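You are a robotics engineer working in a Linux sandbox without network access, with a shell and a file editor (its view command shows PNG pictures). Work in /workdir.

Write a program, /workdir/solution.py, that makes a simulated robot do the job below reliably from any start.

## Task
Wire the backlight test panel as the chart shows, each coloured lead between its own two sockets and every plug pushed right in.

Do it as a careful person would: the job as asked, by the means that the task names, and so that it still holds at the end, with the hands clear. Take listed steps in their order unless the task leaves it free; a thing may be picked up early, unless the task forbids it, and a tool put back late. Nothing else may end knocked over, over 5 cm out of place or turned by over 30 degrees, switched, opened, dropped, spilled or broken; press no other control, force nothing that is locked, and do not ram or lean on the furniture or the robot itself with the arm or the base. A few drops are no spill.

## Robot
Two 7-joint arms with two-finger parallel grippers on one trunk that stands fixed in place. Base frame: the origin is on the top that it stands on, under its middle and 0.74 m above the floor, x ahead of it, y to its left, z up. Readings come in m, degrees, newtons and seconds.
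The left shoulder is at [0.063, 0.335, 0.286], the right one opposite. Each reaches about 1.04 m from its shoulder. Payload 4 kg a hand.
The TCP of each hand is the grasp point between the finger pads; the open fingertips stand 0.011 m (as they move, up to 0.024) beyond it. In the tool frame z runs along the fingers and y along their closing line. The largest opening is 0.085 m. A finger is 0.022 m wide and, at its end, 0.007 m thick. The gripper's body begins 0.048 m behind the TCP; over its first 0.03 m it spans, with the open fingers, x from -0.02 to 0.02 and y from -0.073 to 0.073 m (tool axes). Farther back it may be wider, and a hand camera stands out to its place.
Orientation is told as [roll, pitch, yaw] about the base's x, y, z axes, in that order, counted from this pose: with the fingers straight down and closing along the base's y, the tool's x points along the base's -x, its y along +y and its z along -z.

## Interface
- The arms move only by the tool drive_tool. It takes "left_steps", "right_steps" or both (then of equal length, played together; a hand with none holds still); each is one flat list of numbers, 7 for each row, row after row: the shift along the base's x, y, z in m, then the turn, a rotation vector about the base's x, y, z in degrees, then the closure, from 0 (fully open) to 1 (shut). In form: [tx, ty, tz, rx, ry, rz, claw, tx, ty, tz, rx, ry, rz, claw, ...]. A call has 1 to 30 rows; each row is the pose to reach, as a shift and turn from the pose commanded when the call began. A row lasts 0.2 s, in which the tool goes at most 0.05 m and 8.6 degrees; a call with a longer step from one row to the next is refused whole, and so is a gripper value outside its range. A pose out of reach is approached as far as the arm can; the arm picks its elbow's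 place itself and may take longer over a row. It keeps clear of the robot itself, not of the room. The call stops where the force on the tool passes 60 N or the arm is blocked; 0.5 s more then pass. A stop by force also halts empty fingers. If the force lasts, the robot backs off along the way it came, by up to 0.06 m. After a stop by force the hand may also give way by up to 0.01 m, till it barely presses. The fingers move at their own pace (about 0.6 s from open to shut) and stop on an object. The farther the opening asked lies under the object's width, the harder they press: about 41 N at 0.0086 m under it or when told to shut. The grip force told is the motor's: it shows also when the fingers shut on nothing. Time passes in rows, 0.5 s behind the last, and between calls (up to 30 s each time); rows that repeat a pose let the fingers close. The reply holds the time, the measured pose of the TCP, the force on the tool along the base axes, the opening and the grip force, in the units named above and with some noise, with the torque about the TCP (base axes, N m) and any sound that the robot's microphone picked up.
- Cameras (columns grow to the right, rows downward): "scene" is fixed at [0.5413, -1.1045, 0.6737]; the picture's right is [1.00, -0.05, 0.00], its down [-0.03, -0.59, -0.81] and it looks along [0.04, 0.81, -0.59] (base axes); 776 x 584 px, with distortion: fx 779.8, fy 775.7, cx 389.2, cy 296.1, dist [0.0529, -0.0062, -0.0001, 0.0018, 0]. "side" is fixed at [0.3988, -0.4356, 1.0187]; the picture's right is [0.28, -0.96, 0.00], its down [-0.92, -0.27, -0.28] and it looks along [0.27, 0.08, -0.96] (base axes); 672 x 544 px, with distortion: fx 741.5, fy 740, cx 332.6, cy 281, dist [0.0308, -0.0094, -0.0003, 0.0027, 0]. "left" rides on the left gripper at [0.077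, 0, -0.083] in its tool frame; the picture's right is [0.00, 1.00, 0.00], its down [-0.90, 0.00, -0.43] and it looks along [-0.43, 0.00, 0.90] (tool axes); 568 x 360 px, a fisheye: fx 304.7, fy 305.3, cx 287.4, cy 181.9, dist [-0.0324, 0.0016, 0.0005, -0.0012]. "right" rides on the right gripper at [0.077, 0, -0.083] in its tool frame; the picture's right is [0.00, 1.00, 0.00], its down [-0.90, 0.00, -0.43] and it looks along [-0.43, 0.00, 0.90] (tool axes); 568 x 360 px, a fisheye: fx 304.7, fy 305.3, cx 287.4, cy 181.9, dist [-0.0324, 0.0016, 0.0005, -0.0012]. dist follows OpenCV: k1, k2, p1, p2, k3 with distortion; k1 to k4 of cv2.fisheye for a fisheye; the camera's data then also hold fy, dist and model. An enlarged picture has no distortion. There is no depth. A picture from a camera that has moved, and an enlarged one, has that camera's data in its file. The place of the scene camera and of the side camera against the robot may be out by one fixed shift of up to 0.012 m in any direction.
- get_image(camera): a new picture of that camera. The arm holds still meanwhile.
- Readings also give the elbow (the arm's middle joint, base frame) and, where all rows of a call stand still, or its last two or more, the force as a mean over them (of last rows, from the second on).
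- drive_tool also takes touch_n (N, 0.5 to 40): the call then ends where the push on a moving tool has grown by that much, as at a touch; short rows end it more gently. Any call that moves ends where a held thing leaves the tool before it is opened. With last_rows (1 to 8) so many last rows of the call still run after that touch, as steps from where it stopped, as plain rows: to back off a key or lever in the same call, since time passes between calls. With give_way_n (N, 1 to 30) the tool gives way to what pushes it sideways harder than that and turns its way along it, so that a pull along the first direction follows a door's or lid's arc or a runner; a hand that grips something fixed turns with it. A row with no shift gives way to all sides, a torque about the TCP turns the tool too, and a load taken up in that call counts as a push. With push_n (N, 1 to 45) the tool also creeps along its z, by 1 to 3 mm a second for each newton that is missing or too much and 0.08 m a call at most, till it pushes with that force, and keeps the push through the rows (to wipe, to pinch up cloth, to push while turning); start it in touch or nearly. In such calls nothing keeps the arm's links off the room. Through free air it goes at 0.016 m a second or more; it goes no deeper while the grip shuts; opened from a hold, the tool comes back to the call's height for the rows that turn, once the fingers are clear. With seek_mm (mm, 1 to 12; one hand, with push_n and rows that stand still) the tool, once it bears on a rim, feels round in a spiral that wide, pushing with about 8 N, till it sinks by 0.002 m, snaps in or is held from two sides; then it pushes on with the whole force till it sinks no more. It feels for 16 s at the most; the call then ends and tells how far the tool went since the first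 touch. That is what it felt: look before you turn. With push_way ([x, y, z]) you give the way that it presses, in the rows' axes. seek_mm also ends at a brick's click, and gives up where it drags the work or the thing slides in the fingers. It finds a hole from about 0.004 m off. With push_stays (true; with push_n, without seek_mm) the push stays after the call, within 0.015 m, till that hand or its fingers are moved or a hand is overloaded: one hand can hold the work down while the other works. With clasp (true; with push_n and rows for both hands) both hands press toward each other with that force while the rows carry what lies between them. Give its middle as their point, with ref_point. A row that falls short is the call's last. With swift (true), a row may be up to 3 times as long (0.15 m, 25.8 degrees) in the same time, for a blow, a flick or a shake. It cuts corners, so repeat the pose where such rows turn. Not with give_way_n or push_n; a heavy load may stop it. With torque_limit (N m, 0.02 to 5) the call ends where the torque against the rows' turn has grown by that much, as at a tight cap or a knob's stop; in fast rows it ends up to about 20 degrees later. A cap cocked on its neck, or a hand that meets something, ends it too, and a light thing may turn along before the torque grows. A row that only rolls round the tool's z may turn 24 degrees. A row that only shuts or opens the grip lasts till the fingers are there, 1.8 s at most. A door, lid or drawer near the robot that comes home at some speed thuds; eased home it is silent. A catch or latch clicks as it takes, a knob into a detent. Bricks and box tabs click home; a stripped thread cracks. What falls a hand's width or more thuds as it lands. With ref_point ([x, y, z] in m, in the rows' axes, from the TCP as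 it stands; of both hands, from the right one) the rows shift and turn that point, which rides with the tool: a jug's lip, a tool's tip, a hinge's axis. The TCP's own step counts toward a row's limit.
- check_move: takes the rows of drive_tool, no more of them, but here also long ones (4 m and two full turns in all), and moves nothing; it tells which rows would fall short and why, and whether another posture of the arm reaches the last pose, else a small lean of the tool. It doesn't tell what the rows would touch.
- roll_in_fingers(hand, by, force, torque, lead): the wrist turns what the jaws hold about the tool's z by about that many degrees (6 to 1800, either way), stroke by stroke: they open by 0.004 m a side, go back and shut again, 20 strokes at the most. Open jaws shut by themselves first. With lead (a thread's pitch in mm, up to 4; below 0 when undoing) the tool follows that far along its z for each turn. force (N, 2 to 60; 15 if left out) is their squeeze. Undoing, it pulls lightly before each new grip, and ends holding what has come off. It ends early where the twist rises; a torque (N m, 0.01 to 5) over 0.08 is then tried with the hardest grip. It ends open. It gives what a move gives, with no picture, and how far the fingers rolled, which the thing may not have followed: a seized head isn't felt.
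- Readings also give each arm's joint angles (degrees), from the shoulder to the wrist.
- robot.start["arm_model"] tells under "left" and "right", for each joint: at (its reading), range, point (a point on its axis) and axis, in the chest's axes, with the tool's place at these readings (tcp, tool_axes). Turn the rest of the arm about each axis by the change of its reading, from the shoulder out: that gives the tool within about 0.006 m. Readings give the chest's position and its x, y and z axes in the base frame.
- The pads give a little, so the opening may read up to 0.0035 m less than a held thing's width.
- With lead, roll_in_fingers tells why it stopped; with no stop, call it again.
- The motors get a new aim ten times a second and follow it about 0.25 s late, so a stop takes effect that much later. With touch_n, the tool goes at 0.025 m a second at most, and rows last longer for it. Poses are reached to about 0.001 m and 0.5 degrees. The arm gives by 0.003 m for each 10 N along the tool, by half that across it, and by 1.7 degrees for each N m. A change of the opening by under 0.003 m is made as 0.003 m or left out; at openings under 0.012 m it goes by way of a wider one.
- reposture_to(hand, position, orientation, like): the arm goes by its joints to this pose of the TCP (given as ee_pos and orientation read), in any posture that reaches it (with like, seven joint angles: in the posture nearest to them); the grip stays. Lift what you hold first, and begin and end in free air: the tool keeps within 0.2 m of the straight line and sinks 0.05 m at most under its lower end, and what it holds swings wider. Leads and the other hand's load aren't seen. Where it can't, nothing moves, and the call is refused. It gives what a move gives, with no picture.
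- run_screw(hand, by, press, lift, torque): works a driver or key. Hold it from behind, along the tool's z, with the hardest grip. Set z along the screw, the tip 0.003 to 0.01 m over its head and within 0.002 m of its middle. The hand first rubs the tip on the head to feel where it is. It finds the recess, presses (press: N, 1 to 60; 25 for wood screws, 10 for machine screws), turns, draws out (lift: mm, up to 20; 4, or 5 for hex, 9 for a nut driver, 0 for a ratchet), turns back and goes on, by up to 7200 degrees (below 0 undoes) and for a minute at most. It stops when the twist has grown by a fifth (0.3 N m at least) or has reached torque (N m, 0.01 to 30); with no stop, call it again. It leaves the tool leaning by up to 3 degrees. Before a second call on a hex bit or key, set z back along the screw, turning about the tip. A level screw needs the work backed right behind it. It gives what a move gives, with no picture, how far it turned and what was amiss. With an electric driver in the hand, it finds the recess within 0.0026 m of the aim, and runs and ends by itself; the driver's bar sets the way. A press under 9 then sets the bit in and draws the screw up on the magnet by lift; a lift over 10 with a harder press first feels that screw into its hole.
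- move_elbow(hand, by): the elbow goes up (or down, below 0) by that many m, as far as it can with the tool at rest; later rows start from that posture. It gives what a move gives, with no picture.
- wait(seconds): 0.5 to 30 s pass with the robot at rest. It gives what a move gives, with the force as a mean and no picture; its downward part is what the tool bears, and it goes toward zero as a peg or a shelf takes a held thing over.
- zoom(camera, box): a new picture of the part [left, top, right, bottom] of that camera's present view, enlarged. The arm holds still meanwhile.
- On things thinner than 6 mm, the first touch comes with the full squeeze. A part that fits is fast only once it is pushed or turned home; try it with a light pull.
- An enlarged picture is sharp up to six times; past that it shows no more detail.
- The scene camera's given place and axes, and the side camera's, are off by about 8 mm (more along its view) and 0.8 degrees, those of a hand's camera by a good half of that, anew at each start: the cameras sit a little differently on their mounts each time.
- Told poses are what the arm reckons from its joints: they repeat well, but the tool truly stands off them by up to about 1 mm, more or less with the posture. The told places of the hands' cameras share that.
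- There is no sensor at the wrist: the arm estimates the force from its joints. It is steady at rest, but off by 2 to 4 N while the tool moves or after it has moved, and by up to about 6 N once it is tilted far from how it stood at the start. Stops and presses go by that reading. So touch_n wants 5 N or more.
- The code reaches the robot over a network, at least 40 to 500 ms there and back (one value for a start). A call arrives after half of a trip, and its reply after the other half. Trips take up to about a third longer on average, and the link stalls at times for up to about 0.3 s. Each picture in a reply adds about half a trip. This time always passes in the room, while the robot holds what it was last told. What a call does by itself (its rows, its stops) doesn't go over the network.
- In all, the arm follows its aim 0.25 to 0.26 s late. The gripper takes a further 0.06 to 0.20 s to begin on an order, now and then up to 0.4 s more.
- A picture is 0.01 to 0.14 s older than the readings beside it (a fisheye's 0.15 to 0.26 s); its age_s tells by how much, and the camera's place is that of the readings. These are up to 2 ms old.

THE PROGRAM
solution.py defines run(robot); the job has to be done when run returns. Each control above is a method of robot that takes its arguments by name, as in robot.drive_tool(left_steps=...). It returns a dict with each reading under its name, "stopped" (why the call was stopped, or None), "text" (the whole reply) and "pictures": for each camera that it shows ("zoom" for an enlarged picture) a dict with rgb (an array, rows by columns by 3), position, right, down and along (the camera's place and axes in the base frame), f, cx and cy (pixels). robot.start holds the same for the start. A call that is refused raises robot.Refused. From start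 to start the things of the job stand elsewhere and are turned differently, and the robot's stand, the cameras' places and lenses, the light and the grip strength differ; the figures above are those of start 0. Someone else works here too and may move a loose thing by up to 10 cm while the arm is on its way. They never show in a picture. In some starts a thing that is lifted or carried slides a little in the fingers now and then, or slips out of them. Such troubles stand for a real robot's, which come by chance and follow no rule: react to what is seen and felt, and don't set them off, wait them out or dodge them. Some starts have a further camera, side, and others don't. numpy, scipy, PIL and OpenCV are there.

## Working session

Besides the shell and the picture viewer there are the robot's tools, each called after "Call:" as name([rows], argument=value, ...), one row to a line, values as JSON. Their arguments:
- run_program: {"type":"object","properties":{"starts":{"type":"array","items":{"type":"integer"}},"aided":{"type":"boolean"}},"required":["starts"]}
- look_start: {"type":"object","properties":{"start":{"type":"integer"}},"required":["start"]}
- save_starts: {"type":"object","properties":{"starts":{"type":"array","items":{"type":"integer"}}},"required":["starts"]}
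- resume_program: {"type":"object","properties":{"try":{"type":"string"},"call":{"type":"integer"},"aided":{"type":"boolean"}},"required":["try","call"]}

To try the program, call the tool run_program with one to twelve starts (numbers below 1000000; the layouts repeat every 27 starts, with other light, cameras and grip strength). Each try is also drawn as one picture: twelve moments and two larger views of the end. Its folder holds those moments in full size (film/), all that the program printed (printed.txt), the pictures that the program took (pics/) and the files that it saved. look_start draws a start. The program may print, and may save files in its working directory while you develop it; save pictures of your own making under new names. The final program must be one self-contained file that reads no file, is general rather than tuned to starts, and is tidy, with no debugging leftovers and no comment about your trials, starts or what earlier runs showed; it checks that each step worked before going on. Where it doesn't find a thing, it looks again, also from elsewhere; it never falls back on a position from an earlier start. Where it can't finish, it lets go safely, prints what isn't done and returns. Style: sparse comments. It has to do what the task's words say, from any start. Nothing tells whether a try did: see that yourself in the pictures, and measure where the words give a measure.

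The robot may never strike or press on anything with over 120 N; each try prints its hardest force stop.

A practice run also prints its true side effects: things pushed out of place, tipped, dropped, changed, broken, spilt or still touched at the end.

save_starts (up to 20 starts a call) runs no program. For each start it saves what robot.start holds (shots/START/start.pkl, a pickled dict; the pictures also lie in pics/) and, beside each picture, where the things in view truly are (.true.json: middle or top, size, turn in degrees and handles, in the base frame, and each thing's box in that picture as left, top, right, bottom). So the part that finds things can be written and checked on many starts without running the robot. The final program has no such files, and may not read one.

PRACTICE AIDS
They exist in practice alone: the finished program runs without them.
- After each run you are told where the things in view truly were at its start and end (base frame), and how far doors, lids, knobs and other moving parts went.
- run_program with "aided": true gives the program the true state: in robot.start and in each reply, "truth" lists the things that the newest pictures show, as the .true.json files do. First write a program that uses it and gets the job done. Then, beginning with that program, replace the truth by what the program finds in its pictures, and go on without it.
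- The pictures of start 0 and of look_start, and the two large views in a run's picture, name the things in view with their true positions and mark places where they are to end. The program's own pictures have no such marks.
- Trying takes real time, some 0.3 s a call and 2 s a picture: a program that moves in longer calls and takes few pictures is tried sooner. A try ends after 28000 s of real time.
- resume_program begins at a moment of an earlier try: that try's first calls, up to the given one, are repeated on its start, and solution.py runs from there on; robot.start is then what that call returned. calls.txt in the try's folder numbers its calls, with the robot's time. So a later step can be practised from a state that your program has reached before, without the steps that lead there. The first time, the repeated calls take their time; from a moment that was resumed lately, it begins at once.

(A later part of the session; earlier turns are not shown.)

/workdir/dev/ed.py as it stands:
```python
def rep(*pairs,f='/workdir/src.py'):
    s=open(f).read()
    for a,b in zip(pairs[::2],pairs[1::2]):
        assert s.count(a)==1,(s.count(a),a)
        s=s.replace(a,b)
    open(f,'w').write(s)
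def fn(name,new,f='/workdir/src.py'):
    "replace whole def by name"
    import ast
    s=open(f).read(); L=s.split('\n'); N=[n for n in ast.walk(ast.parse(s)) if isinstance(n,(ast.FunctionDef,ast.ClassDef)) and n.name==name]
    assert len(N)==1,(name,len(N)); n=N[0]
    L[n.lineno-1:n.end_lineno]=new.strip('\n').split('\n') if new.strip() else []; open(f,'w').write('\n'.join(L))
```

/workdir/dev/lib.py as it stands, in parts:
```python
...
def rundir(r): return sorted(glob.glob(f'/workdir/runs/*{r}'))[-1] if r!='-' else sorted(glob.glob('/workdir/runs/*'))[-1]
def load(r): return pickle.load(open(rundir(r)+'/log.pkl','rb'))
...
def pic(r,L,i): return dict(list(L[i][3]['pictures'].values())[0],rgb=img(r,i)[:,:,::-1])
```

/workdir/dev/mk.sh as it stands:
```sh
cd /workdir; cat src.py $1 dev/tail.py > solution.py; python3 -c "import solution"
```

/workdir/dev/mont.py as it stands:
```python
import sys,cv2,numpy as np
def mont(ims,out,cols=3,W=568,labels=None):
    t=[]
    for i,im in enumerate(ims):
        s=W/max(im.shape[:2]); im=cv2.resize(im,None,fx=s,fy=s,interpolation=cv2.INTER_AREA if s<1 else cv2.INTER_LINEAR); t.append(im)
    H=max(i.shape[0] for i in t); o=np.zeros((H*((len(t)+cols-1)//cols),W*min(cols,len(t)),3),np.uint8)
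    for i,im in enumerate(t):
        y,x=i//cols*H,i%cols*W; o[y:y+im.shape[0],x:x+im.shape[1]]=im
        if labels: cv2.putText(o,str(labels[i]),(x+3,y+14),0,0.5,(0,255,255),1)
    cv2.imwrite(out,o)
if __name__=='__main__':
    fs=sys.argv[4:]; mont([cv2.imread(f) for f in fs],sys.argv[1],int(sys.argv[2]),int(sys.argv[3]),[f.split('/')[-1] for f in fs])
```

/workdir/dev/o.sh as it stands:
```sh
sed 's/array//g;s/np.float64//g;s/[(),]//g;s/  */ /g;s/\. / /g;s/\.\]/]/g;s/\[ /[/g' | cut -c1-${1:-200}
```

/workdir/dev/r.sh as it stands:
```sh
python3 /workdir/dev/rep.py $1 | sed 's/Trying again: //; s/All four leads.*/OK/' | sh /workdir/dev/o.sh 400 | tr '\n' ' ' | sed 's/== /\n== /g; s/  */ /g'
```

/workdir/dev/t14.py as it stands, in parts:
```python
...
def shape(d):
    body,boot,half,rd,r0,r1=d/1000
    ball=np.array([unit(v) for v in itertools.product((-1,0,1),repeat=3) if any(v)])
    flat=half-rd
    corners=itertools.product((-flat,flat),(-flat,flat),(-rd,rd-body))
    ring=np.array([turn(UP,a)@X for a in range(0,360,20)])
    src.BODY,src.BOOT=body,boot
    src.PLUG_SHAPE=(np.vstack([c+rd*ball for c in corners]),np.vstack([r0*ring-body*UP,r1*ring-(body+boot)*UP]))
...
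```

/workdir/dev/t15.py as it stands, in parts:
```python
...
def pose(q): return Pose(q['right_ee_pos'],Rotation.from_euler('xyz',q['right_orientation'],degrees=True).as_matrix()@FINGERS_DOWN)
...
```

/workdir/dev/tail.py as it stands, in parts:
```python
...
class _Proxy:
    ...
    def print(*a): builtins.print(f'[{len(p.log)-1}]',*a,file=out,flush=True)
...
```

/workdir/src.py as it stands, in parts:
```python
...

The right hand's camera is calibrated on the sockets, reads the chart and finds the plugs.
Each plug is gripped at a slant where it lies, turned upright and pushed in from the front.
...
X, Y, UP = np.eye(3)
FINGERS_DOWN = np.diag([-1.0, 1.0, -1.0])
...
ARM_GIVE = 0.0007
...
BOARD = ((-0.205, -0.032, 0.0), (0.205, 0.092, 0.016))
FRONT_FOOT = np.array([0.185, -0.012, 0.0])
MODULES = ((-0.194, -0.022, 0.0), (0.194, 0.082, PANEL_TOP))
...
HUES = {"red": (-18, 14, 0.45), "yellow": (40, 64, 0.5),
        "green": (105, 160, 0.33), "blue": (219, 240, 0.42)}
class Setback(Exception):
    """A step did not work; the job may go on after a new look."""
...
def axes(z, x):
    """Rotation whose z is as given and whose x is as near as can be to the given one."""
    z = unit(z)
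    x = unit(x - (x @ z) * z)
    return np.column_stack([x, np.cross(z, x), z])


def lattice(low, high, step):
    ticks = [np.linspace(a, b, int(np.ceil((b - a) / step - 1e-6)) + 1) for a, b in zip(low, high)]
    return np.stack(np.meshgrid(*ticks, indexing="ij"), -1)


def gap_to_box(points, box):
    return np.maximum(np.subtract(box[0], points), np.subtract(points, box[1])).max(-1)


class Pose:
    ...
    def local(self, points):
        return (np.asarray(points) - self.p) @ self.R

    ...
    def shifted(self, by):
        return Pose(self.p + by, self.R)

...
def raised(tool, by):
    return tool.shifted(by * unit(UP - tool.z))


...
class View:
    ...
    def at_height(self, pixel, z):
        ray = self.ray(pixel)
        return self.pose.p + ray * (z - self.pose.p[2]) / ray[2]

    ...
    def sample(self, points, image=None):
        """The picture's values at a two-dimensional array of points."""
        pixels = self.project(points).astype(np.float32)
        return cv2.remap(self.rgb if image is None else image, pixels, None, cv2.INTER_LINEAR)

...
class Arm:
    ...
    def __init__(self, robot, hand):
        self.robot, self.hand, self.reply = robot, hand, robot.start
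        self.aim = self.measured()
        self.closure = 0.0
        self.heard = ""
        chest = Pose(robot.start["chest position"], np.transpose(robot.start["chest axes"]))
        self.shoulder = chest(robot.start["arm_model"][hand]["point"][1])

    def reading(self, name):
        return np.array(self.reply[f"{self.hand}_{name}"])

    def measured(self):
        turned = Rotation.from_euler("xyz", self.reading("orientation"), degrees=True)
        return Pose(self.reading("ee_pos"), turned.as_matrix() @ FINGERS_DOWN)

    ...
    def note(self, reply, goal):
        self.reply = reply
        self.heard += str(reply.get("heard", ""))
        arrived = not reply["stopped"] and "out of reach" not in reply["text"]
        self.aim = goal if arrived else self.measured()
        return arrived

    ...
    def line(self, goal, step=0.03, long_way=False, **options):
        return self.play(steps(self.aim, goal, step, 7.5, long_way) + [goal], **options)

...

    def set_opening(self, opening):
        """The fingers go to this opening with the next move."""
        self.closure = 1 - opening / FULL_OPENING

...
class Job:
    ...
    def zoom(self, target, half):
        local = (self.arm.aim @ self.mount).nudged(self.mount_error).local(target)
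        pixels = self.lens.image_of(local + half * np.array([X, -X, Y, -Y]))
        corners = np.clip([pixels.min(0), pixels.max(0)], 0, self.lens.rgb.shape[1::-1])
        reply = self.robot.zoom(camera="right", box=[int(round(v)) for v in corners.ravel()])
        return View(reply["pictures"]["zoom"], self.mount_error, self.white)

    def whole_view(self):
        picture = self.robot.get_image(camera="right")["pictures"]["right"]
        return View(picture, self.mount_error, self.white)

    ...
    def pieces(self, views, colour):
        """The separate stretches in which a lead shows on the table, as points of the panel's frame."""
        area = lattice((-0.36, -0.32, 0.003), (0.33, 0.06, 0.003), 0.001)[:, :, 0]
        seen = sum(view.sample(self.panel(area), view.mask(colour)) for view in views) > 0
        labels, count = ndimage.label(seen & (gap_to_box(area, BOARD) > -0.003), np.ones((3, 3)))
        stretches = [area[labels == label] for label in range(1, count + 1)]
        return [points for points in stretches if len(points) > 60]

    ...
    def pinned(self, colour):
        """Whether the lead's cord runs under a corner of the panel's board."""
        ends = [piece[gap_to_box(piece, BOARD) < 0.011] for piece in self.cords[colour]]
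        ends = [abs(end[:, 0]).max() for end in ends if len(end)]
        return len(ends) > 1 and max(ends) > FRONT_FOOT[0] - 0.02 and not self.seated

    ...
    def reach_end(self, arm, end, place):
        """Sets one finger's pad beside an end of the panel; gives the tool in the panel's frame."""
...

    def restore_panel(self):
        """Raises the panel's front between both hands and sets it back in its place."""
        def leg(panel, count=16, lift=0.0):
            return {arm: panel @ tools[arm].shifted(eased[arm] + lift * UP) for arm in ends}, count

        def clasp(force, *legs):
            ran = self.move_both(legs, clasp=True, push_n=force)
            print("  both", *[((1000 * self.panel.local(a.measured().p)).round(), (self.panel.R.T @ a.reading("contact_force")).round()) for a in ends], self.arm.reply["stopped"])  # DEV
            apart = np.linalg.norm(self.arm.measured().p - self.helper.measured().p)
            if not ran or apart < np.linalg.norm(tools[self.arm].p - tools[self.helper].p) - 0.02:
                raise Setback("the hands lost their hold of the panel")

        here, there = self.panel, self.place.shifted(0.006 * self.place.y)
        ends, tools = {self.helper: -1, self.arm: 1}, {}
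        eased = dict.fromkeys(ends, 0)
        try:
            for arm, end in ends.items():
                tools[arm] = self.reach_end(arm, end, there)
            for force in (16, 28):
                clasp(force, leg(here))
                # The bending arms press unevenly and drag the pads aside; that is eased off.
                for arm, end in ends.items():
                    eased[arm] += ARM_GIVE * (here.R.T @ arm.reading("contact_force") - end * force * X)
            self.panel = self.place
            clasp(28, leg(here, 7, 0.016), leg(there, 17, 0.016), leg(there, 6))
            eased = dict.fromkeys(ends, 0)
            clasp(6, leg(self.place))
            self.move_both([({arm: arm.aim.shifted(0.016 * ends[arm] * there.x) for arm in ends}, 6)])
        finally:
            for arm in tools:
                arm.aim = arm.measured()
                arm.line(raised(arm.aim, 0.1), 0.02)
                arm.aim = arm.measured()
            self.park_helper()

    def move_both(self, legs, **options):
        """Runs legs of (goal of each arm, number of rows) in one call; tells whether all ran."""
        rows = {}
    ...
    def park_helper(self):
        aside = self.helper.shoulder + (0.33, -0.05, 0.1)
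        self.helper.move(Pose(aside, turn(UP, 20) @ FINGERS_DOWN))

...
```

Call:
run_program(starts=[109,132,114,53], aided=true)

```text
start 109: the program ran to its end; ended at 114 s after 92 calls; force stops 0; side effects: none; picture: runs/032_start109/film.png
truly, at the start (base frame, m): red patch lead middle [0.693, -0.445, 0.003]; red banana plug middle [0.566, -0.319, 0.006], turned 119.0 degrees; red banana plug middle [0.82, -0.57, 0.006], turned 126.0 degrees; yellow patch lead middle [0.609, -0.27, 0.003]; yellow banana plug middle [0.503, -0.127, 0.008], turned 127.0 degrees; yellow banana plug middle [0.714, -0.414, 0.006], turned 120.0 degrees; green patch lead middle [0.611, -0.483, 0.003]; green banana plug middle [0.478, -0.364, 0.006], turned 116.0 degrees; green banana plug middle [0.744, -0.602, 0.006], turned 142.0 degrees; blue patch lead middle [0.587, -0.417, 0.003]; blue banana plug middle [0.511, -0.255, 0.006], turned 133.0 degrees; blue banana plug middle [0.662, -0.579, 0.006], turned -66.0 degrees
truly, at the end (base frame, m): red patch lead middle [0.693, -0.445, 0.003]; red banana plug middle [0.566, -0.319, 0.006], turned 119.0 degrees; red banana plug middle [0.82, -0.57, 0.006], turned 126.0 degrees; yellow patch lead middle [0.585, -0.286, 0.003]; yellow banana plug middle [0.444, -0.223, 0.008], turned 24.0 degrees; yellow banana plug middle [0.712, -0.411, 0.006], turned -147.0 degrees; green patch lead middle [0.611, -0.483, 0.003]; green banana plug middle [0.478, -0.364, 0.006], turned 116.0 degrees; green banana plug middle [0.744, -0.602, 0.006], turned 142.0 degrees; blue patch lead middle [0.587, -0.417, 0.003]; blue banana plug middle [0.511, -0.255, 0.006], turned 133.0 degrees; blue banana plug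 middle [0.662, -0.579, 0.006], turned -66.0 degrees; backlight test panel middle [0.71, -0.269, 0.028], turned -46.0 degrees

start 132: the program ran to its end; ended at 32 s after 34 calls; force stops 0; side effects: none; picture: runs/032_start132/film.png
truly, at the start (base frame, m): red patch lead middle [0.501, -0.333, 0.004]; red banana plug middle [0.388, -0.195, 0.006], turned -165.0 degrees; red banana plug middle [0.611, -0.474, 0.006], turned 80.0 degrees; yellow patch lead middle [0.765, -0.389, 0.003]; yellow banana plug middle [0.607, -0.305, 0.006], turned -179.0 degrees; yellow banana plug middle [0.923, -0.472, 0.006], turned 154.0 degrees; green patch lead middle [0.644, -0.487, 0.005]; green banana plug middle [0.477, -0.476, 0.006], turned 45.0 degrees; green banana plug middle [0.802, -0.565, 0.006], turned -145.0 degrees; blue patch lead middle [0.547, -0.386, 0.003]; blue banana plug middle [0.387, -0.307, 0.006], turned 168.0 degrees; blue banana plug middle [0.707, -0.465, 0.006], turned 165.0 degrees
truly, at the end (base frame, m): red patch lead middle [0.501, -0.333, 0.004]; red banana plug middle [0.388, -0.195, 0.006], turned -165.0 degrees; red banana plug middle [0.611, -0.474, 0.006], turned 80.0 degrees; yellow patch lead middle [0.765, -0.389, 0.003]; yellow banana plug middle [0.607, -0.305, 0.006], turned -179.0 degrees; yellow banana plug middle [0.923, -0.472, 0.006], turned 154.0 degrees; green patch lead middle [0.644, -0.487, 0.005]; green banana plug middle [0.477, -0.476, 0.006], turned 45.0 degrees; green banana plug middle [0.802, -0.565, 0.006], turned -145.0 degrees; blue patch lead middle [0.547, -0.386, 0.003]; blue banana plug middle [0.387, -0.307, 0.006], turned 168.0 degrees; blue banana plug middle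 [0.707, -0.465, 0.006], turned 165.0 degrees; backlight test panel middle [0.712, -0.273, 0.028], turned -45.0 degrees

start 114: the program ran to its end; ended at 131 s after 90 calls; force stops 0; side effects: none; picture: runs/032_start114/film.png
truly, at the start (base frame, m): red patch lead middle [0.722, -0.446, 0.003]; red banana plug middle [0.582, -0.336, 0.006], turned 109.0 degrees; red banana plug middle [0.862, -0.557, 0.006], turned 121.0 degrees; yellow patch lead middle [0.603, -0.234, 0.003]; yellow banana plug middle [0.517, -0.077, 0.006], turned 119.0 degrees; yellow banana plug middle [0.69, -0.39, 0.006], turned 111.0 degrees; green patch lead middle [0.529, -0.382, 0.003]; green banana plug middle [0.419, -0.241, 0.006], turned 90.0 degrees; green banana plug middle [0.639, -0.522, 0.006], turned 83.0 degrees; blue patch lead middle [0.605, -0.432, 0.003]; blue banana plug middle [0.484, -0.3, 0.006], turned -148.0 degrees; blue banana plug middle [0.728, -0.561, 0.006], turned 145.0 degrees
truly, at the end (base frame, m): red patch lead middle [0.722, -0.446, 0.003]; red banana plug middle [0.582, -0.336, 0.006], turned 111.0 degrees; red banana plug middle [0.862, -0.557, 0.006], turned 124.0 degrees; yellow patch lead middle [0.571, -0.269, 0.004]; yellow banana plug middle [0.419, -0.242, 0.018], turned 36.0 degrees; yellow banana plug middle [0.691, -0.393, 0.006], turned -168.0 degrees; green patch lead middle [0.529, -0.382, 0.003]; green banana plug middle [0.419, -0.241, 0.006], turned 29.0 degrees; green banana plug middle [0.639, -0.522, 0.006], turned 80.0 degrees; blue patch lead middle [0.605, -0.432, 0.003]; blue banana plug middle [0.484, -0.3, 0.006], turned 67.0 degrees; blue banana plug middle [0.728, -0.561,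 0.006], turned 145.0 degrees; backlight test panel middle [0.705, -0.276, 0.028], turned -46.0 degrees

start 53: the program ran to its end; ended at 114 s after 92 calls; force stops 0; side effects: none; picture: runs/032_start53/film.png
truly, at the start (base frame, m): red patch lead middle [0.53, -0.338, 0.003]; red banana plug middle [0.426, -0.193, 0.006], turned 112.0 degrees; red banana plug middle [0.634, -0.484, 0.006], turned 117.0 degrees; yellow patch lead middle [0.629, -0.358, 0.003]; yellow banana plug middle [0.505, -0.23, 0.006], turned 159.0 degrees; yellow banana plug middle [0.752, -0.487, 0.006], turned 163.0 degrees; green patch lead middle [0.521, -0.43, 0.003]; green banana plug middle [0.403, -0.295, 0.006], turned 117.0 degrees; green banana plug middle [0.638, -0.564, 0.006], turned 113.0 degrees; blue patch lead middle [0.584, -0.278, 0.004]; blue banana plug middle [0.505, -0.118, 0.008], turned 116.0 degrees; blue banana plug middle [0.665, -0.438, 0.006], turned -82.0 degrees; backlight test panel middle [0.708, -0.279, 0.028], turned -47.0 degrees
truly, at the end (base frame, m): red patch lead middle [0.529, -0.339, 0.003]; red banana plug middle [0.421, -0.195, 0.006], turned 127.0 degrees; red banana plug middle [0.634, -0.484, 0.006], turned 132.0 degrees; yellow patch lead middle [0.629, -0.358, 0.003]; yellow banana plug middle [0.502, -0.232, 0.006], turned 46.0 degrees; yellow banana plug middle [0.752, -0.487, 0.006], turned -177.0 degrees; green patch lead middle [0.521, -0.43, 0.003]; green banana plug middle [0.403, -0.295, 0.006], turned 117.0 degrees; green banana plug middle [0.638, -0.564, 0.006], turned 113.0 degrees; blue patch lead middle [0.566, -0.294, 0.006]; blue banana plug middle [0.434, -0.227, 0.012],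 turned 56.0 degrees; blue banana plug middle [0.668, -0.438, 0.006], turned -138.0 degrees; backlight test panel middle [0.701, -0.278, 0.028], turned -48.0 degrees
```

```bash
cd /workdir/dev && sh r.sh 032; echo; cat lib.py; cat show.py; ls
```

```text
== 032_start53 [34] free 0.0 ['blue'] [48] turn 87 87 [49] turn 87 0 [50] draw [1.8437 -1.9826 -2.2 ] None [63] free 0.037 [] [72] both [-170 -11 63] [-19 1 6] [157 -12 54] [15 6 -4] None [73] both [-169 -11 62] [-29 -1 6] [156 -15 54] [25 3 -5] None [74] both [-169 3 55] [-1 -1 -2] [152 -14 60] [0 1 -2] stopped in row 30 left hand: the arm was blocked [79] the hands lost their hold of the panel [88] free 0.007 [] [92] panel [0.6767 -0.2986 0 ] -48.1880543818947 [] 
== 032_start109 [34] free 0.0 ['yellow'] [48] turn 79 79 [49] turn 79 0 [50] draw [1.7695 0.7738 0.1 ] None [63] free 0.033 [] [72] both [-169 -10 64] [-16 1 10] [158 -12 54] [18 5 -5] None [73] both [-168 -10 63] [-27 -0 6] [157 -15 54] [26 1 -3] None [74] both [-172 3 58] [1 1 3] [149 -13 61] [1 -1 -1] stopped in row 30 left hand: the arm was blocked ha [79] the hands lost their hold of the panel [88] free 0.007 [] [92] panel [0.686 -0.29 0 ] -45.91285315366647 [] 
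== 032_start114 [34] free 0.0 ['yellow'] [48] turn 87 87 [50] turn 87 0 [51] draw [6.5084 9.3317 -3.6 ] None [64] free 0.061 ['yellow'] [73] both [-171 -10 62] [-19 -0 4] [157 -12 54] [15 3 -5] None [74] both [-170 -9 61] [-30 1 3] [157 -16 54] [26 3 -4] None [75] both [-171 2 66] [-34 -4 12] [155 -13 59] [21 -3 9] None [76] both [-173 -2 63] [-9 1 4] [156 -14 53] [2 1 -1] None [86] free 0.005 [] [90] panel [0.6841 -0.2971 0 ] -45.455066898577755 [] 
== 032_start132 [34] panel [0.6901 -0.2935 0 ] -43.80805337691583 [] 
import sys,pickle,glob,cv2,numpy as np; sys.path[:0]=['/workdir','/workdir/dev']
from mont import mont
np.set_printoptions(suppress=True,precision=4,linewidth=200)
def rundir(r): return sorted(glob.glob(f'/workdir/runs/*{r}'))[-1] if r!='-' else sorted(glob.glob('/workdir/runs/*'))[-1]
def load(r): return pickle.load(open(rundir(r)+'/log.pkl','rb'))
import functools
@functools.lru_cache(None)
def _files(r):
    F=sorted(f for f in glob.glob(rundir(r)+'/pics/*.png') if not f.split('/')[-1].startswith('000_'))
    F.sort(key=lambda f:int(f.split('/')[-1].split('_')[0]))
    I=[i for i,e in enumerate(load(r)) if i and e[3]['pictures']]
    F=F[len(F)-len(I):]
    return dict(zip(I,F))
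def img(r,i): return cv2.imread(_files(r)[i])
def pic(r,L,i): return dict(list(L[i][3]['pictures'].values())[0],rgb=img(r,i)[:,:,::-1])
# show.py run cols W tag-or-index...
from lib import *
r=sys.argv[1]; L=load(r); tags=sys.argv[4:]
S=[(i,t) for i,(n,t,k,q) in enumerate(L) if i and q['pictures'] and any(x==str(i) or (not x.isdigit() and x in t) for x in tags)]
S=S[:int(__import__("os").environ.get("N",15))]
mont([img(r,i) for i,t in S],'/workdir/out/a.jpg',int(sys.argv[2]),int(sys.argv[3]),[f'{i} {t.split("/")[-1]}' for i,t in S])
_x.py
base.py
calls.py
e1.py
e2.py
e3.py
e31.py
e4.py
e5.py
e6.py
e7.py
e_.py
ed.py
g1.py
g2.py
g3.py
h1.py
h2.py
h3.py
h4.py
h_.py
lib.py
mk.sh
mont.py
o.sh
r.sh
rep.py
res.py
sh2.py
show.py
src_v1.py
src_v2.py
src_v3.py
src_v4.py
src_v5.py
src_v6.py
summ.py
t1.py
t10.py
t11.py
t12.py
t13.py
t14.py
t15.py
t16.py
t17.py
t18.py
t19.py
t2.py
t20.py
t3.py
t30.py
t4.py
t5.py
t6.py
tail.py
tr.py
x1.py
```

```bash
cd /workdir/dev && cat > t31.py <<'E'
from lib import *
import src, os
from src import *
def first_survey(r):
    L=load(r); S=pickle.load(open(rundir(r)+'/states.pkl','rb'))
    I=[i for i,(n,t,k,q) in enumerate(L) if n=='zoom' and t.endswith('survey')][:2]
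    st=S[min(I[1]+1,len(S)-1)][1]
    P=Pose(st['panel'][1],np.array(st['panel'][2]))
    V=[View(pic(r,L,i),np.array(st['mount_error'][1]),np.array(st['white'][1])) for i in I]
    return P,V
if __name__=='__main__':
    ims=[]
    for r in sys.argv[1:]:
        P,V=first_survey(r)
        job=object.__new__(Job); job.panel=P
        area=lattice((-0.3,-0.12,0.003),(0.33,0.06,0.003),0.001)[:,:,0]
        im=np.maximum(*[v.sample(P(area)) for v in V]).astype(np.uint8)
        for c in HUES:
            ps=job.pieces(V,c)
            print(r,c,[(len(p),round(1000*gap_to_box(p,BOARD).min()),(1000*p[gap_to_box(p,BOARD).argmin()][:2]).round().tolist()) for p in ps])
        im[abs(gap_to_box(area+(0,0,0.005),BOARD))<0.0005]=(255,0,255)
        ims.append(cv2.resize(np.ascontiguousarray(im.transpose(1,0,2)[::-1,:,::-1]),None,fx=2,fy=2))
    cv2.imwrite('/workdir/out/a.jpg',np.vstack(ims))
E
python3 t31.py 032_start132 031_start132 031_start115
```

```text
032_start132 red [(1602, 105, [-299.0, -137.0]), (469, 144, [53.0, -176.0])]
032_start132 yellow [(1034, -1, [92.0, -31.0]), (679, 10, [215.0, 19.0])]
032_start132 green [(2071, 75, [275.0, -107.0])]
032_start132 blue [(987, 150, [-66.0, -182.0]), (1091, 69, [138.0, -101.0])]
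031_start132 red [(1560, 103, [-298.0, -135.0]), (462, 145, [52.0, -177.0])]
031_start132 yellow [(955, 0, [91.0, -32.0]), (684, 9, [214.0, 17.0])]
031_start132 green [(2013, 76, [271.0, -108.0])]
031_start132 blue [(983, 149, [-64.0, -181.0]), (1089, 69, [140.0, -101.0])]
031_start115 red [(2043, 125, [206.0, -157.0])]
031_start115 yellow [(1016, 0, [84.0, -32.0]), (591, 7, [212.0, 4.0])]
031_start115 green [(2099, 188, [-95.0, -220.0])]
031_start115 blue [(2068, 56, [-29.0, -88.0])]
```

View /workdir/out/a.jpg

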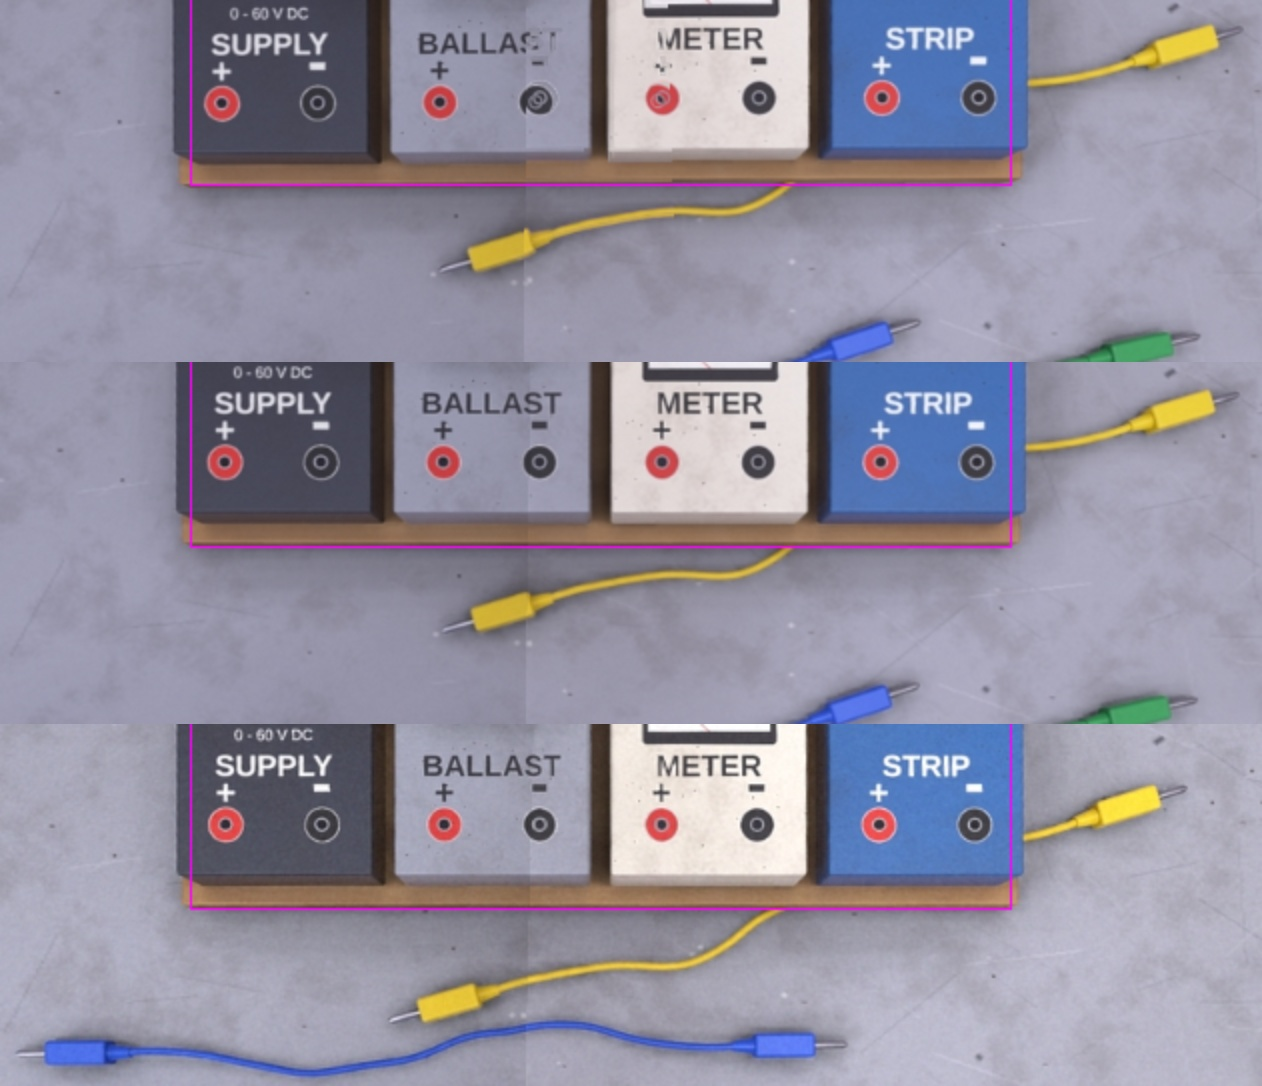

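```bash
cd /workdir/dev && cat > t32.py <<'E'
from lib import *
from src import *
for r in ('032_start132','031_start132'):
    L=load(r)
    for i in range(30,35):
        n,t,k,q=L[i]
        p=list(q['pictures'].values())
        print(r,i,n,t[-20:],q.get('t'),q.get('right_ee_pos'),q.get('right_orientation'),len(k.get('right_steps',[]))//7, [(np.round(x['position'],4),np.round(x['along'],4),x.get('age_s')) for x in p])
print(sorted(glob.glob(rundir('032_start132')+'/pics/*.png'))[-4:])
# drift between a drive's reply and the next picture, over many runs
D=[]
for d in glob.glob('/workdir/runs/03[01]*'):
    L=load(d.split('/')[-1])
    tool=lambda q: Pose(q['right_ee_pos'],Rotation.from_euler('xyz',q['right_orientation'],degrees=True).as_matrix()@FINGERS_DOWN)
    mount=tool(L[0][3]).local(L[0][3]['pictures']['right']['position'])
    for a,b in zip(L[1:],L[2:]):
        if a[0]=='drive_tool' and b[0]=='zoom':
            D.append((1000*np.linalg.norm(tool(a[3])(mount)-b[3]['pictures']['zoom']['position']),b[3]['pictures']['zoom'].get('age_s',0)))
print(len(D),np.percentile(D,[5,50,90,99,100],axis=0))
E
python3 t32.py
```

```text
032_start132 30 zoom are/study_chart/look None None None 0 [(array([ 0.6279, -0.4159,  0.419 ]), array([ 0.3935,  0.402 , -0.8268]), 0.21)]
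032_start132 31 check_move survey/move/route None None None 2 []
032_start132 32 drive_tool survey/move/line 31.8 [0.574, -0.413, 0.352] [0.0, 13.0, -134.1] 8 []
032_start132 33 zoom survey None None None 0 [(array([ 0.6131, -0.3728,  0.4496]), array([-0.1495, -0.1557, -0.9764]), 0.221)]
032_start132 34 zoom survey None None None 0 [(array([ 0.6132, -0.3727,  0.4497]), array([-0.1495, -0.1556, -0.9765]), 0.214)]
031_start132 30 zoom are/study_chart/look None None None 0 [(array([ 0.6278, -0.4154,  0.4195]), array([ 0.3913,  0.3977, -0.8299]), 0.221)]
031_start132 31 check_move survey/move/route None None None 2 []
031_start132 32 drive_tool survey/move/line 31.4 [0.5741, -0.413, 0.3525] [0.1, 12.9, -134.4] 8 []
031_start132 33 zoom survey None None None 0 [(array([ 0.6134, -0.3727,  0.4501]), array([-0.1502, -0.1562, -0.9762]), 0.225)]
031_start132 34 zoom survey None None None 0 [(array([ 0.6135, -0.3727,  0.4501]), array([-0.1503, -0.156 , -0.9763]), 0.208)]
['/workdir/runs/032_start132/pics/031_zoom.png', '/workdir/runs/032_start132/pics/035_zoom.png', '/workdir/runs/032_start132/pics/038_zoom.png', '/workdir/runs/032_start132/pics/039_zoom.png']
1178 [[0.2054 0.17  ]
 [0.5394 0.214 ]
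 [0.9036 0.234 ]
 [1.2558 0.2482]
 [1.6433 0.252 ]]
```

```bash
cd /workdir/dev && cat > t33.py <<'E'
from lib import *
from src import *
for d in sorted(sum([glob.glob(f'/workdir/runs/{a}*') for a in sys.argv[1:]],[])):
    r=d.split('/')[-1]; L=load(r); out=[]
    for i in range(1,len(L)-1):
        if L[i][0]==L[i+1][0]=='zoom' and L[i][1].endswith('survey') and L[i+1][1].endswith('survey'):
            V=[View(pic(r,L,j)) for j in (i,i+1)]
            c=(V[0].at_height(np.array(V[0].rgb.shape[1::-1])/2,0.02)+V[1].at_height(np.array(V[1].rgb.shape[1::-1])/2,0.02))/2
            P=Pose(c,axes(UP,V[0].pose.x))
            area=P(lattice((-0.02,-0.14,0),(0.02,0.14,0),0.0005)[:,:,0])
            a,b=[v.sample(area).mean(-1) for v in V]
            s,_=cv2.phaseCorrelate(a,b,cv2.createHanningWindow(a.shape[::-1],cv2.CV_32F))
            out.append(round(0.5*np.hypot(*s),1))
    print(r,*out)
E
python3 t33.py 030 031 032
```

```text
030_start45 0.4 0.5 0.7 0.2 0.5 1.1 0.3 0.3 0.5
030_start46 1.1 0.8 0.7 0.5 0.1 0.6 0.7 1.1 0.6
030_start47 0.6 0.3 0.4 0.4 0.3 0.4 0.3 0.2 0.3
030_start48 0.6 0.3 0.9 0.4 0.6 0.7 0.3 0.1 0.6 0.3
030_start49 0.5 0.3 0.4 0.4 0.3 0.3 0.4 0.6 0.2
030_start50 0.7 0.6 0.3 0.4 0.6 0.3 2.0 0.6 0.8 0.2
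030_start52 0.3 0.3 1.7 0.2 0.3 1.2 0.3 0.9 0.3
030_start53 0.6 0.3 0.3 0.1 0.4 0.5 0.5 0.8 0.6 0.4 0.6 0.4
030_start63 0.3 0.3 0.6 0.8 0.2 0.1 0.2 0.3 0.6 0.3
030_start65 0.5 0.3 0.1 0.3 0.1 0.4 0.4 0.4 0.2
031_start109 0.5 0.5 0.4 1.3 0.5 0.3 0.3 0.9 0.4 0.2 0.8 0.0
031_start114 0.3 0.6 0.4 0.5 0.5 0.7 0.5 0.3 0.1 0.3 0.7 0.3
031_start115 0.4 0.4 0.1 0.2 0.4 0.4 0.2 0.2 0.6 0.1 0.5 0.6
031_start118 1.5 0.2 0.4 0.1 0.3 0.2 0.2 0.2 0.4 1.4
031_start132 0.4 0.5 0.4 0.1 0.6 0.4 0.5 0.3 0.4 0.4 0.4 0.9
031_start134 0.4 0.3 0.8 0.3 0.4 0.6 0.3 0.6 0.3 1.3 0.3 0.2
032_start109 0.4 0.7 0.3 0.8
032_start114 0.3 0.0 0.5 0.3
032_start132 2.7
032_start53 0.0 0.4 0.5 0.9
```

```bash
cd /workdir/dev && cat > e32.py <<'E'
from ed import *
fn('restore_panel', '''    def restore_panel(self):
        """Raises the panel's front between both hands and sets it back in its place."""
        def leg(panel, count=16, lift=0.0):
            return {arm: panel @ tools[arm].shifted(eased[arm] + lift * UP) for arm in ends}, count

        def clasp(force, *legs):
            ran = self.move_both(legs, clasp=True, push_n=force)
            print("  both", *[((1000 * self.panel.local(a.measured().p)).round(), (self.panel.R.T @ a.reading("contact_force")).round()) for a in ends], self.arm.reply["stopped"])  # DEV
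            apart = np.linalg.norm(self.arm.measured().p - self.helper.measured().p)
            return ran and apart > np.linalg.norm(tools[self.arm].p - tools[self.helper].p) - 0.02

        here, there = self.panel, self.place.shifted(0.006 * self.place.y)
        ends, tools = {self.helper: -1, self.arm: 1}, {}
        eased = dict.fromkeys(ends, 0)
        try:
            for arm, end in ends.items():
                tools[arm] = self.reach_end(arm, end, there)
            for force in (16, 28):
                if not clasp(force, leg(here)):
                    raise Setback("the hands got no hold of the panel")
                # The bending arms press unevenly and drag the pads aside; that is eased off.
                for arm, end in ends.items():
                    drag = here.R.T @ arm.reading("contact_force") - end * force * X
                    eased[arm] += ARM_GIVE * drag
            self.panel = self.place
            if clasp(28, leg(here, 7, 0.016), leg(there, 18, 0.016), leg(there, 5, 0.005)):
                eased = dict.fromkeys(ends, 0)
                clasp(6, leg(there))
            apart = {arm: arm.aim.shifted(0.016 * end * there.x) for arm, end in ends.items()}
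            self.move_both([(apart, 6)])
        finally:
            for arm in tools:
                arm.aim = arm.measured()
                arm.line(raised(arm.aim, 0.1), 0.02)
                arm.aim = arm.measured()
            self.park_helper()
''')
rep('''        ends = [piece[gap_to_box(piece, BOARD) < 0.011] for piece in self.cords[colour]]
''','''        ends = [piece[gap_to_box(piece, BOARD_SHADOW) < 0] for piece in self.cords[colour]]
''',
'''FRONT_FOOT =''','''BOARD_SHADOW = ((-0.227, -0.041, 0.0), (0.227, 0.092, 0.016))
FRONT_FOOT =''',
'''        self.closure = 0.0
        self.heard = ""
''','''        self.closure, self.heard, self.still = 0.0, "", True
''',
'''        self.reply = reply
        self.heard +=''','''        self.reply, self.still = reply, False
        self.heard +=''',
'''    def set_opening(self''','''    def steady(self):
        """A picture is older than its readings, so the arm stands a moment before one is taken."""
        if not self.still:
            self.robot.wait(seconds=0.5)
            self.still = True

    def set_opening(self''',
'''        reply = self.robot.zoom(''','''        self.arm.steady()
        reply = self.robot.zoom(''',
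'''        picture = self.robot.get_image(camera="right")''','''        self.arm.steady()
        picture = self.robot.get_image(camera="right")''')
E
python3 e32.py; cat > t34.py <<'E'
from t31 import *
rows={}
for d in sorted(glob.glob('/workdir/runs/0[123]*')):
    r=d.split('/')[-1]
    try:
        L=load(r)
        if not any('calibrate' in e[1] for e in L): continue
        P,V=first_survey(r)
    except Exception as e: continue
    job=object.__new__(Job); job.panel=P; job.seated=set()
    job.cords={c:job.pieces(V,c) for c in HUES}
    near=[f"{c[0]}{sorted(round(1000*gap_to_box(p,BOARD).min()) for p in job.cords[c])[:2]}" for c in HUES if job.cords[c] and min(gap_to_box(p,BOARD).min() for p in job.cords[c])<0.02]
    rows.setdefault(int(r.split('start')[1])%27,[]).append(''.join(c[0].upper() for c in HUES if job.pinned(c))+':'+''.join(near).replace(' ',''))
for k in sorted(rows): print(k,*rows[k])
E
python3 t34.py
```

```text
1 Y:y[0,4] Y:y[0,5] Y:y[0,5] Y:y[0,5]
6 Y:y[0,10] Y:y[0,9] Y:y[0,8] Y:y[0,8] Y:y[0,9] Y:y[0,8]
7 Y:y[0,9] Y:y[0,10] Y:y[0,8] Y:y[0,9] Y:y[0,7]
8 :y[10]
9 :y[0,43]b[11] :y[0,43]b[11]
10 : :
11 :y[12] :y[12]
12 :y[19]
13 :y[19]
14 :y[1]
15 :
16 :
17 :
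18 :
19 :
20 :
21 :
22 :
23 :
24 Y:y[0,9] Y:y[0,10] Y:y[0,8] Y:y[0,10] Y:y[0,9] Y:y[-1,10]
25 :
26 B:b[1,6] B:b[1,7] B:b[1,6]
```

```bash
cd /workdir && cp src.py dev/src_v7.py && sh dev/mk.sh && echo ok
```

```text
ok
```

Call:
run_program(starts=[135,137,138,139,140,143,144,146,147,148,149,159])

```text
start 135: the program ran to its end; ended at 591 s after 395 calls; force stops 0; side effects: none; picture: runs/033_start135/film.png
truly, at the start (base frame, m): red patch lead middle [0.633, -0.456, 0.003]; red banana plug middle [0.506, -0.33, 0.006], turned 121.0 degrees; red banana plug middle [0.759, -0.582, 0.006], turned 126.0 degrees; yellow patch lead middle [0.651, -0.374, 0.003]; yellow banana plug middle [0.521, -0.252, 0.006], turned 155.0 degrees; yellow banana plug middle [0.781, -0.496, 0.006], turned 162.0 degrees; green patch lead middle [0.516, -0.398, 0.003]; green banana plug middle [0.402, -0.261, 0.006], turned 116.0 degrees; green banana plug middle [0.63, -0.536, 0.006], turned 111.0 degrees; blue patch lead middle [0.57, -0.362, 0.003]; blue banana plug middle [0.44, -0.24, 0.006], turned 161.0 degrees; blue banana plug middle [0.7, -0.484, 0.006], turned 169.0 degrees; backlight test panel middle [0.726, -0.301, 0.028], turned -46.0 degrees
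truly, at the end (base frame, m): red patch lead middle [0.655, -0.221, 0.137]; red banana plug middle [0.585, -0.198, 0.054], turned 46.0 degrees; red banana plug middle [0.654, -0.27, 0.054], turned 134.0 degrees; yellow patch lead middle [0.755, -0.33, 0.136]; yellow banana plug middle [0.685, -0.301, 0.054], turned 133.0 degrees; yellow banana plug middle [0.793, -0.414, 0.054], turned -138.0 degrees; green patch lead middle [0.775, -0.364, 0.135]; green banana plug middle [0.724, -0.342, 0.054], turned 133.0 degrees; green banana plug middle [0.823, -0.445, 0.054], turned -136.0 degrees; blue patch lead middle [0.7, -0.278, 0.127]; blue banana plug middle [0.615, -0.229, 0.054], turned 132.0 degrees; blue banana plug middle [0.754, -0.373, 0.054], turned -136.0 degrees; green lithium cell middle [0.906, -0.654, 0.038], turned -70.0 degrees; green lithium cell middle [0.937, -0.623, 0.038], turned -33.0 degrees; green lithium cell middle [0.931, -0.68, 0.038], turned -46.0 degrees; green lithium cell middle [0.962, -0.648, 0.038], turned -59.0 degrees

start 137: the simulator could not run this start; take another

start 138: the program ran to its end; ended at 552 s after 403 calls; force stops 0; side effects: none; picture: runs/033_start138/film.png
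truly, at the start (base frame, m): red patch lead middle [0.609, -0.477, 0.003]; red banana plug middle [0.477, -0.358, 0.006], turned -40.0 degrees; red banana plug middle [0.738, -0.601, 0.006], turned 116.0 degrees; yellow patch lead middle [0.69, -0.395, 0.003]; yellow banana plug middle [0.563, -0.269, 0.006], turned 154.0 degrees; yellow banana plug middle [0.817, -0.52, 0.006], turned 160.0 degrees; green patch lead middle [0.528, -0.423, 0.003]; green banana plug middle [0.428, -0.276, 0.006], turned 118.0 degrees; green banana plug middle [0.625, -0.572, 0.006], turned 79.0 degrees; blue patch lead middle [0.574, -0.344, 0.003]; blue banana plug middle [0.457, -0.209, 0.006], turned 155.0 degrees; blue banana plug middle [0.691, -0.479, 0.006], turned 163.0 degrees; wiring chart middle [0.835, -0.144, 0.133], turned -44.0 degrees; backlight test panel middle [0.711, -0.271, 0.028], turned -45.0 degrees
truly, at the end (base frame, m): red patch lead middle [0.646, -0.202, 0.1]; red banana plug middle [0.567, -0.172, 0.054], turned 50.0 degrees; red banana plug middle [0.639, -0.242, 0.054], turned 136.0 degrees; yellow patch lead middle [0.747, -0.309, 0.14]; yellow banana plug middle [0.67, -0.272, 0.054], turned 46.0 degrees; yellow banana plug middle [0.781, -0.382, 0.054], turned -135.0 degrees; green patch lead middle [0.756, -0.339, 0.139]; green banana plug middle [0.71, -0.311, 0.054], turned 135.0 degrees; green banana plug middle [0.813, -0.413, 0.054], turned -134.0 degrees; blue patch lead middle [0.691, -0.264, 0.13]; blue banana plug middle [0.599, -0.202, 0.054], turned 46.0 degrees; blue banana plug middle [0.741, -0.343, 0.054], turned -135.0 degrees; green lithium cell middle [0.906, -0.654, 0.038], turned -70.0 degrees; green lithium cell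 middle [0.937, -0.623, 0.038], turned -33.0 degrees; green lithium cell middle [0.931, -0.68, 0.038], turned -46.0 degrees; green lithium cell middle [0.962, -0.648, 0.038], turned -59.0 degrees

start 139: the program ran to its end; ended at 559 s after 403 calls; force stops 0; side effects: none; picture: runs/033_start139/film.png
truly, at the start (base frame, m): red patch lead middle [0.631, -0.461, 0.003]; red banana plug middle [0.531, -0.312, 0.006], turned -65.0 degrees; red banana plug middle [0.752, -0.592, 0.006], turned 71.0 degrees; yellow patch lead middle [0.569, -0.31, 0.003]; yellow banana plug middle [0.425, -0.204, 0.006], turned 158.0 degrees; yellow banana plug middle [0.713, -0.415, 0.006], turned 166.0 degrees; green patch lead middle [0.559, -0.472, 0.003]; green banana plug middle [0.448, -0.332, 0.006], turned 109.0 degrees; green banana plug middle [0.669, -0.612, 0.006], turned 108.0 degrees; blue patch lead middle [0.549, -0.369, 0.003]; blue banana plug middle [0.404, -0.266, 0.006], turned 179.0 degrees; blue banana plug middle [0.695, -0.471, 0.006], turned 178.0 degrees
truly, at the end (base frame, m): red patch lead middle [0.641, -0.206, 0.141]; red banana plug middle [0.573, -0.18, 0.054], turned 48.0 degrees; red banana plug middle [0.643, -0.251, 0.054], turned 134.0 degrees; yellow patch lead middle [0.742, -0.312, 0.139]; yellow banana plug middle [0.674, -0.282, 0.054], turned 134.0 degrees; yellow banana plug middle [0.784, -0.393, 0.054], turned -137.0 degrees; green patch lead middle [0.743, -0.352, 0.098]; green banana plug middle [0.713, -0.322, 0.054], turned 134.0 degrees; green banana plug middle [0.815, -0.424, 0.054], turned -135.0 degrees; blue patch lead middle [0.672, -0.263, 0.11]; blue banana plug middle [0.604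, -0.211, 0.054], turned 134.0 degrees; blue banana plug middle [0.745, -0.353, 0.054], turned -134.0 degrees; green lithium cell middle [0.906, -0.654, 0.038], turned -70.0 degrees; green lithium cell middle [0.937, -0.623, 0.038], turned -33.0 degrees; green lithium cell middle [0.931, -0.68, 0.038], turned -46.0 degrees; green lithium cell middle [0.962, -0.648, 0.038], turned -59.0 degrees

start 140: the simulator could not run this start; take another

start 143: the simulator could not run this start; take another

start 144: the program ran to its end; ended at 912 s after 512 calls; force stops 0; side effects: none; picture: runs/033_start144/film.png
truly, at the start (base frame, m): red patch lead middle [0.589, -0.405, 0.003]; red banana plug middle [0.461, -0.299, 0.006], turned -24.0 degrees; red banana plug middle [0.696, -0.542, 0.006], turned -20.0 degrees; yellow patch lead middle [0.585, -0.291, 0.003]; yellow banana plug middle [0.458, -0.182, 0.006], turned 43.0 degrees; yellow banana plug middle [0.703, -0.405, 0.006], turned 47.0 degrees; green patch lead middle [0.515, -0.331, 0.003]; green banana plug middle [0.403, -0.195, 0.006], turned 64.0 degrees; green banana plug middle [0.639, -0.454, 0.006], turned -40.0 degrees; blue patch lead middle [0.565, -0.28, 0.004]; blue banana plug middle [0.474, -0.126, 0.006], turned 77.0 degrees; blue banana plug middle [0.66, -0.432, 0.006], turned 143.0 degrees
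truly, at the end (base frame, m): red patch lead middle [0.612, -0.223, 0.144]; red banana plug middle [0.562, -0.17, 0.054], turned 135.0 degrees; red banana plug middle [0.633, -0.241, 0.054], turned 133.0 degrees; yellow patch lead middle [0.736, -0.295, 0.129]; yellow banana plug middle [0.663, -0.273, 0.054], turned 131.0 degrees; yellow banana plug middle [0.772, -0.384, 0.054], turned -138.0 degrees; green patch lead middle [0.76, -0.328, 0.13]; green banana plug middle [0.803, -0.416, 0.054], turned 46.0 degrees; green banana plug middle [0.703, -0.313, 0.054], turned -136.0 degrees; blue patch lead middle [0.688, -0.267, 0.125]; blue banana plug middle [0.593, -0.201, 0.054], turned 44.0 degrees; blue banana plug middle [0.733, -0.344, 0.054], turned -136.0 degrees; green lithium cell middle [0.906, -0.654, 0.038], turned -70.0 degrees; green lithium cell middle [0.937, -0.623, 0.038], turned -33.0 degrees; green lithium cell middle [0.931, -0.68, 0.038], turned -46.0 degrees; green lithium cell middle [0.962, -0.648, 0.038], turned -59.0 degrees

start 146: the program ran to its end; ended at 615 s after 407 calls; force stops 0; side effects: none; picture: runs/033_start146/film.png
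truly, at the start (base frame, m): red patch lead middle [0.513, -0.414, 0.003]; red banana plug middle [0.391, -0.284, 0.006], turned 119.0 degrees; red banana plug middle [0.635, -0.545, 0.006], turned 124.0 degrees; yellow patch lead middle [0.609, -0.355, 0.003]; yellow banana plug middle [0.483, -0.229, 0.006], turned 153.0 degrees; yellow banana plug middle [0.734, -0.482, 0.006], turned 160.0 degrees; green patch lead middle [0.504, -0.517, 0.003]; green banana plug middle [0.373, -0.396, 0.006], turned 123.0 degrees; green banana plug middle [0.634, -0.639, 0.006], turned 119.0 degrees; blue patch lead middle [0.652, -0.452, 0.003]; blue banana plug middle [0.519, -0.332, 0.006], turned 162.0 degrees; blue banana plug middle [0.784, -0.572, 0.006], turned 170.0 degrees; backlight test panel middle [0.718, -0.343, 0.028], turned -45.0 degrees
truly, at the end (base frame, m): red patch lead middle [0.652, -0.261, 0.128]; red banana plug middle [0.575, -0.242, 0.054], turned 47.0 degrees; red banana plug middle [0.646, -0.313, 0.054], turned 135.0 degrees; yellow patch lead middle [0.757, -0.365, 0.1]; yellow banana plug middle [0.677, -0.344, 0.054], turned 46.0 degrees; yellow banana plug middle [0.787, -0.455, 0.054], turned -44.0 degrees; green patch lead middle [0.76, -0.413, 0.139]; green banana plug middle [0.716, -0.384, 0.054], turned 135.0 degrees; green banana plug middle [0.818, -0.486, 0.054], turned -134.0 degrees; blue patch lead middle [0.704, -0.326, 0.123]; blue banana plug middle [0.606, -0.274, 0.054], turned 45.0 degrees; blue banana plug middle [0.747, -0.415, 0.054], turned -135.0 degrees; green lithium cell middle [0.906, -0.725, 0.038], turned -70.0 degrees; green lithium cell middle [0.937, -0.694, 0.038], turned -33.0 degrees; green lithium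 cell middle [0.931, -0.75, 0.038], turned -46.0 degrees; green lithium cell middle [0.962, -0.719, 0.038], turned -59.0 degrees

start 147: the simulator could not run this start; take another

start 148: the simulator could not run this start; take another

start 149: the program ran to its end; ended at 616 s after 397 calls; force stops 0; side effects: none; picture: runs/033_start149/film.png
truly, at the start (base frame, m): red patch lead middle [0.539, -0.355, 0.003]; red banana plug middle [0.411, -0.231, 0.006], turned 122.0 degrees; red banana plug middle [0.668, -0.479, 0.006], turned 127.0 degrees; yellow patch lead middle [0.582, -0.272, 0.003]; yellow banana plug middle [0.476, -0.128, 0.006], turned 145.0 degrees; yellow banana plug middle [0.687, -0.415, 0.006], turned 151.0 degrees; green patch lead middle [0.52, -0.465, 0.003]; green banana plug middle [0.393, -0.34, 0.006], turned 121.0 degrees; green banana plug middle [0.647, -0.591, 0.006], turned 117.0 degrees; blue patch lead middle [0.648, -0.447, 0.003]; blue banana plug middle [0.536, -0.308, 0.006], turned 153.0 degrees; blue banana plug middle [0.76, -0.587, 0.006], turned 161.0 degrees
truly, at the end (base frame, m): red patch lead middle [0.617, -0.239, 0.086]; red banana plug middle [0.567, -0.186, 0.054], turned 47.0 degrees; red banana plug middle [0.641, -0.254, 0.054], turned -132.0 degrees; yellow patch lead middle [0.714, -0.31, 0.09]; yellow banana plug middle [0.673, -0.284, 0.054], turned 50.0 degrees; yellow banana plug middle [0.788, -0.389, 0.054], turned 49.0 degrees; green patch lead middle [0.76, -0.348, 0.14]; green banana plug middle [0.715, -0.322, 0.054], turned 138.0 degrees; green banana plug middle [0.82, -0.419, 0.054], turned -133.0 degrees; blue patch lead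 middle [0.693, -0.283, 0.091]; blue banana plug middle [0.599, -0.216, 0.054], turned 47.0 degrees; blue banana plug middle [0.747, -0.352, 0.054], turned 138.0 degrees; green lithium cell middle [0.906, -0.654, 0.038], turned -70.0 degrees; green lithium cell middle [0.937, -0.623, 0.038], turned -33.0 degrees; green lithium cell middle [0.931, -0.68, 0.038], turned -46.0 degrees; green lithium cell middle [0.962, -0.648, 0.038], turned -59.0 degrees

start 159: the simulator could not run this start; take another
```

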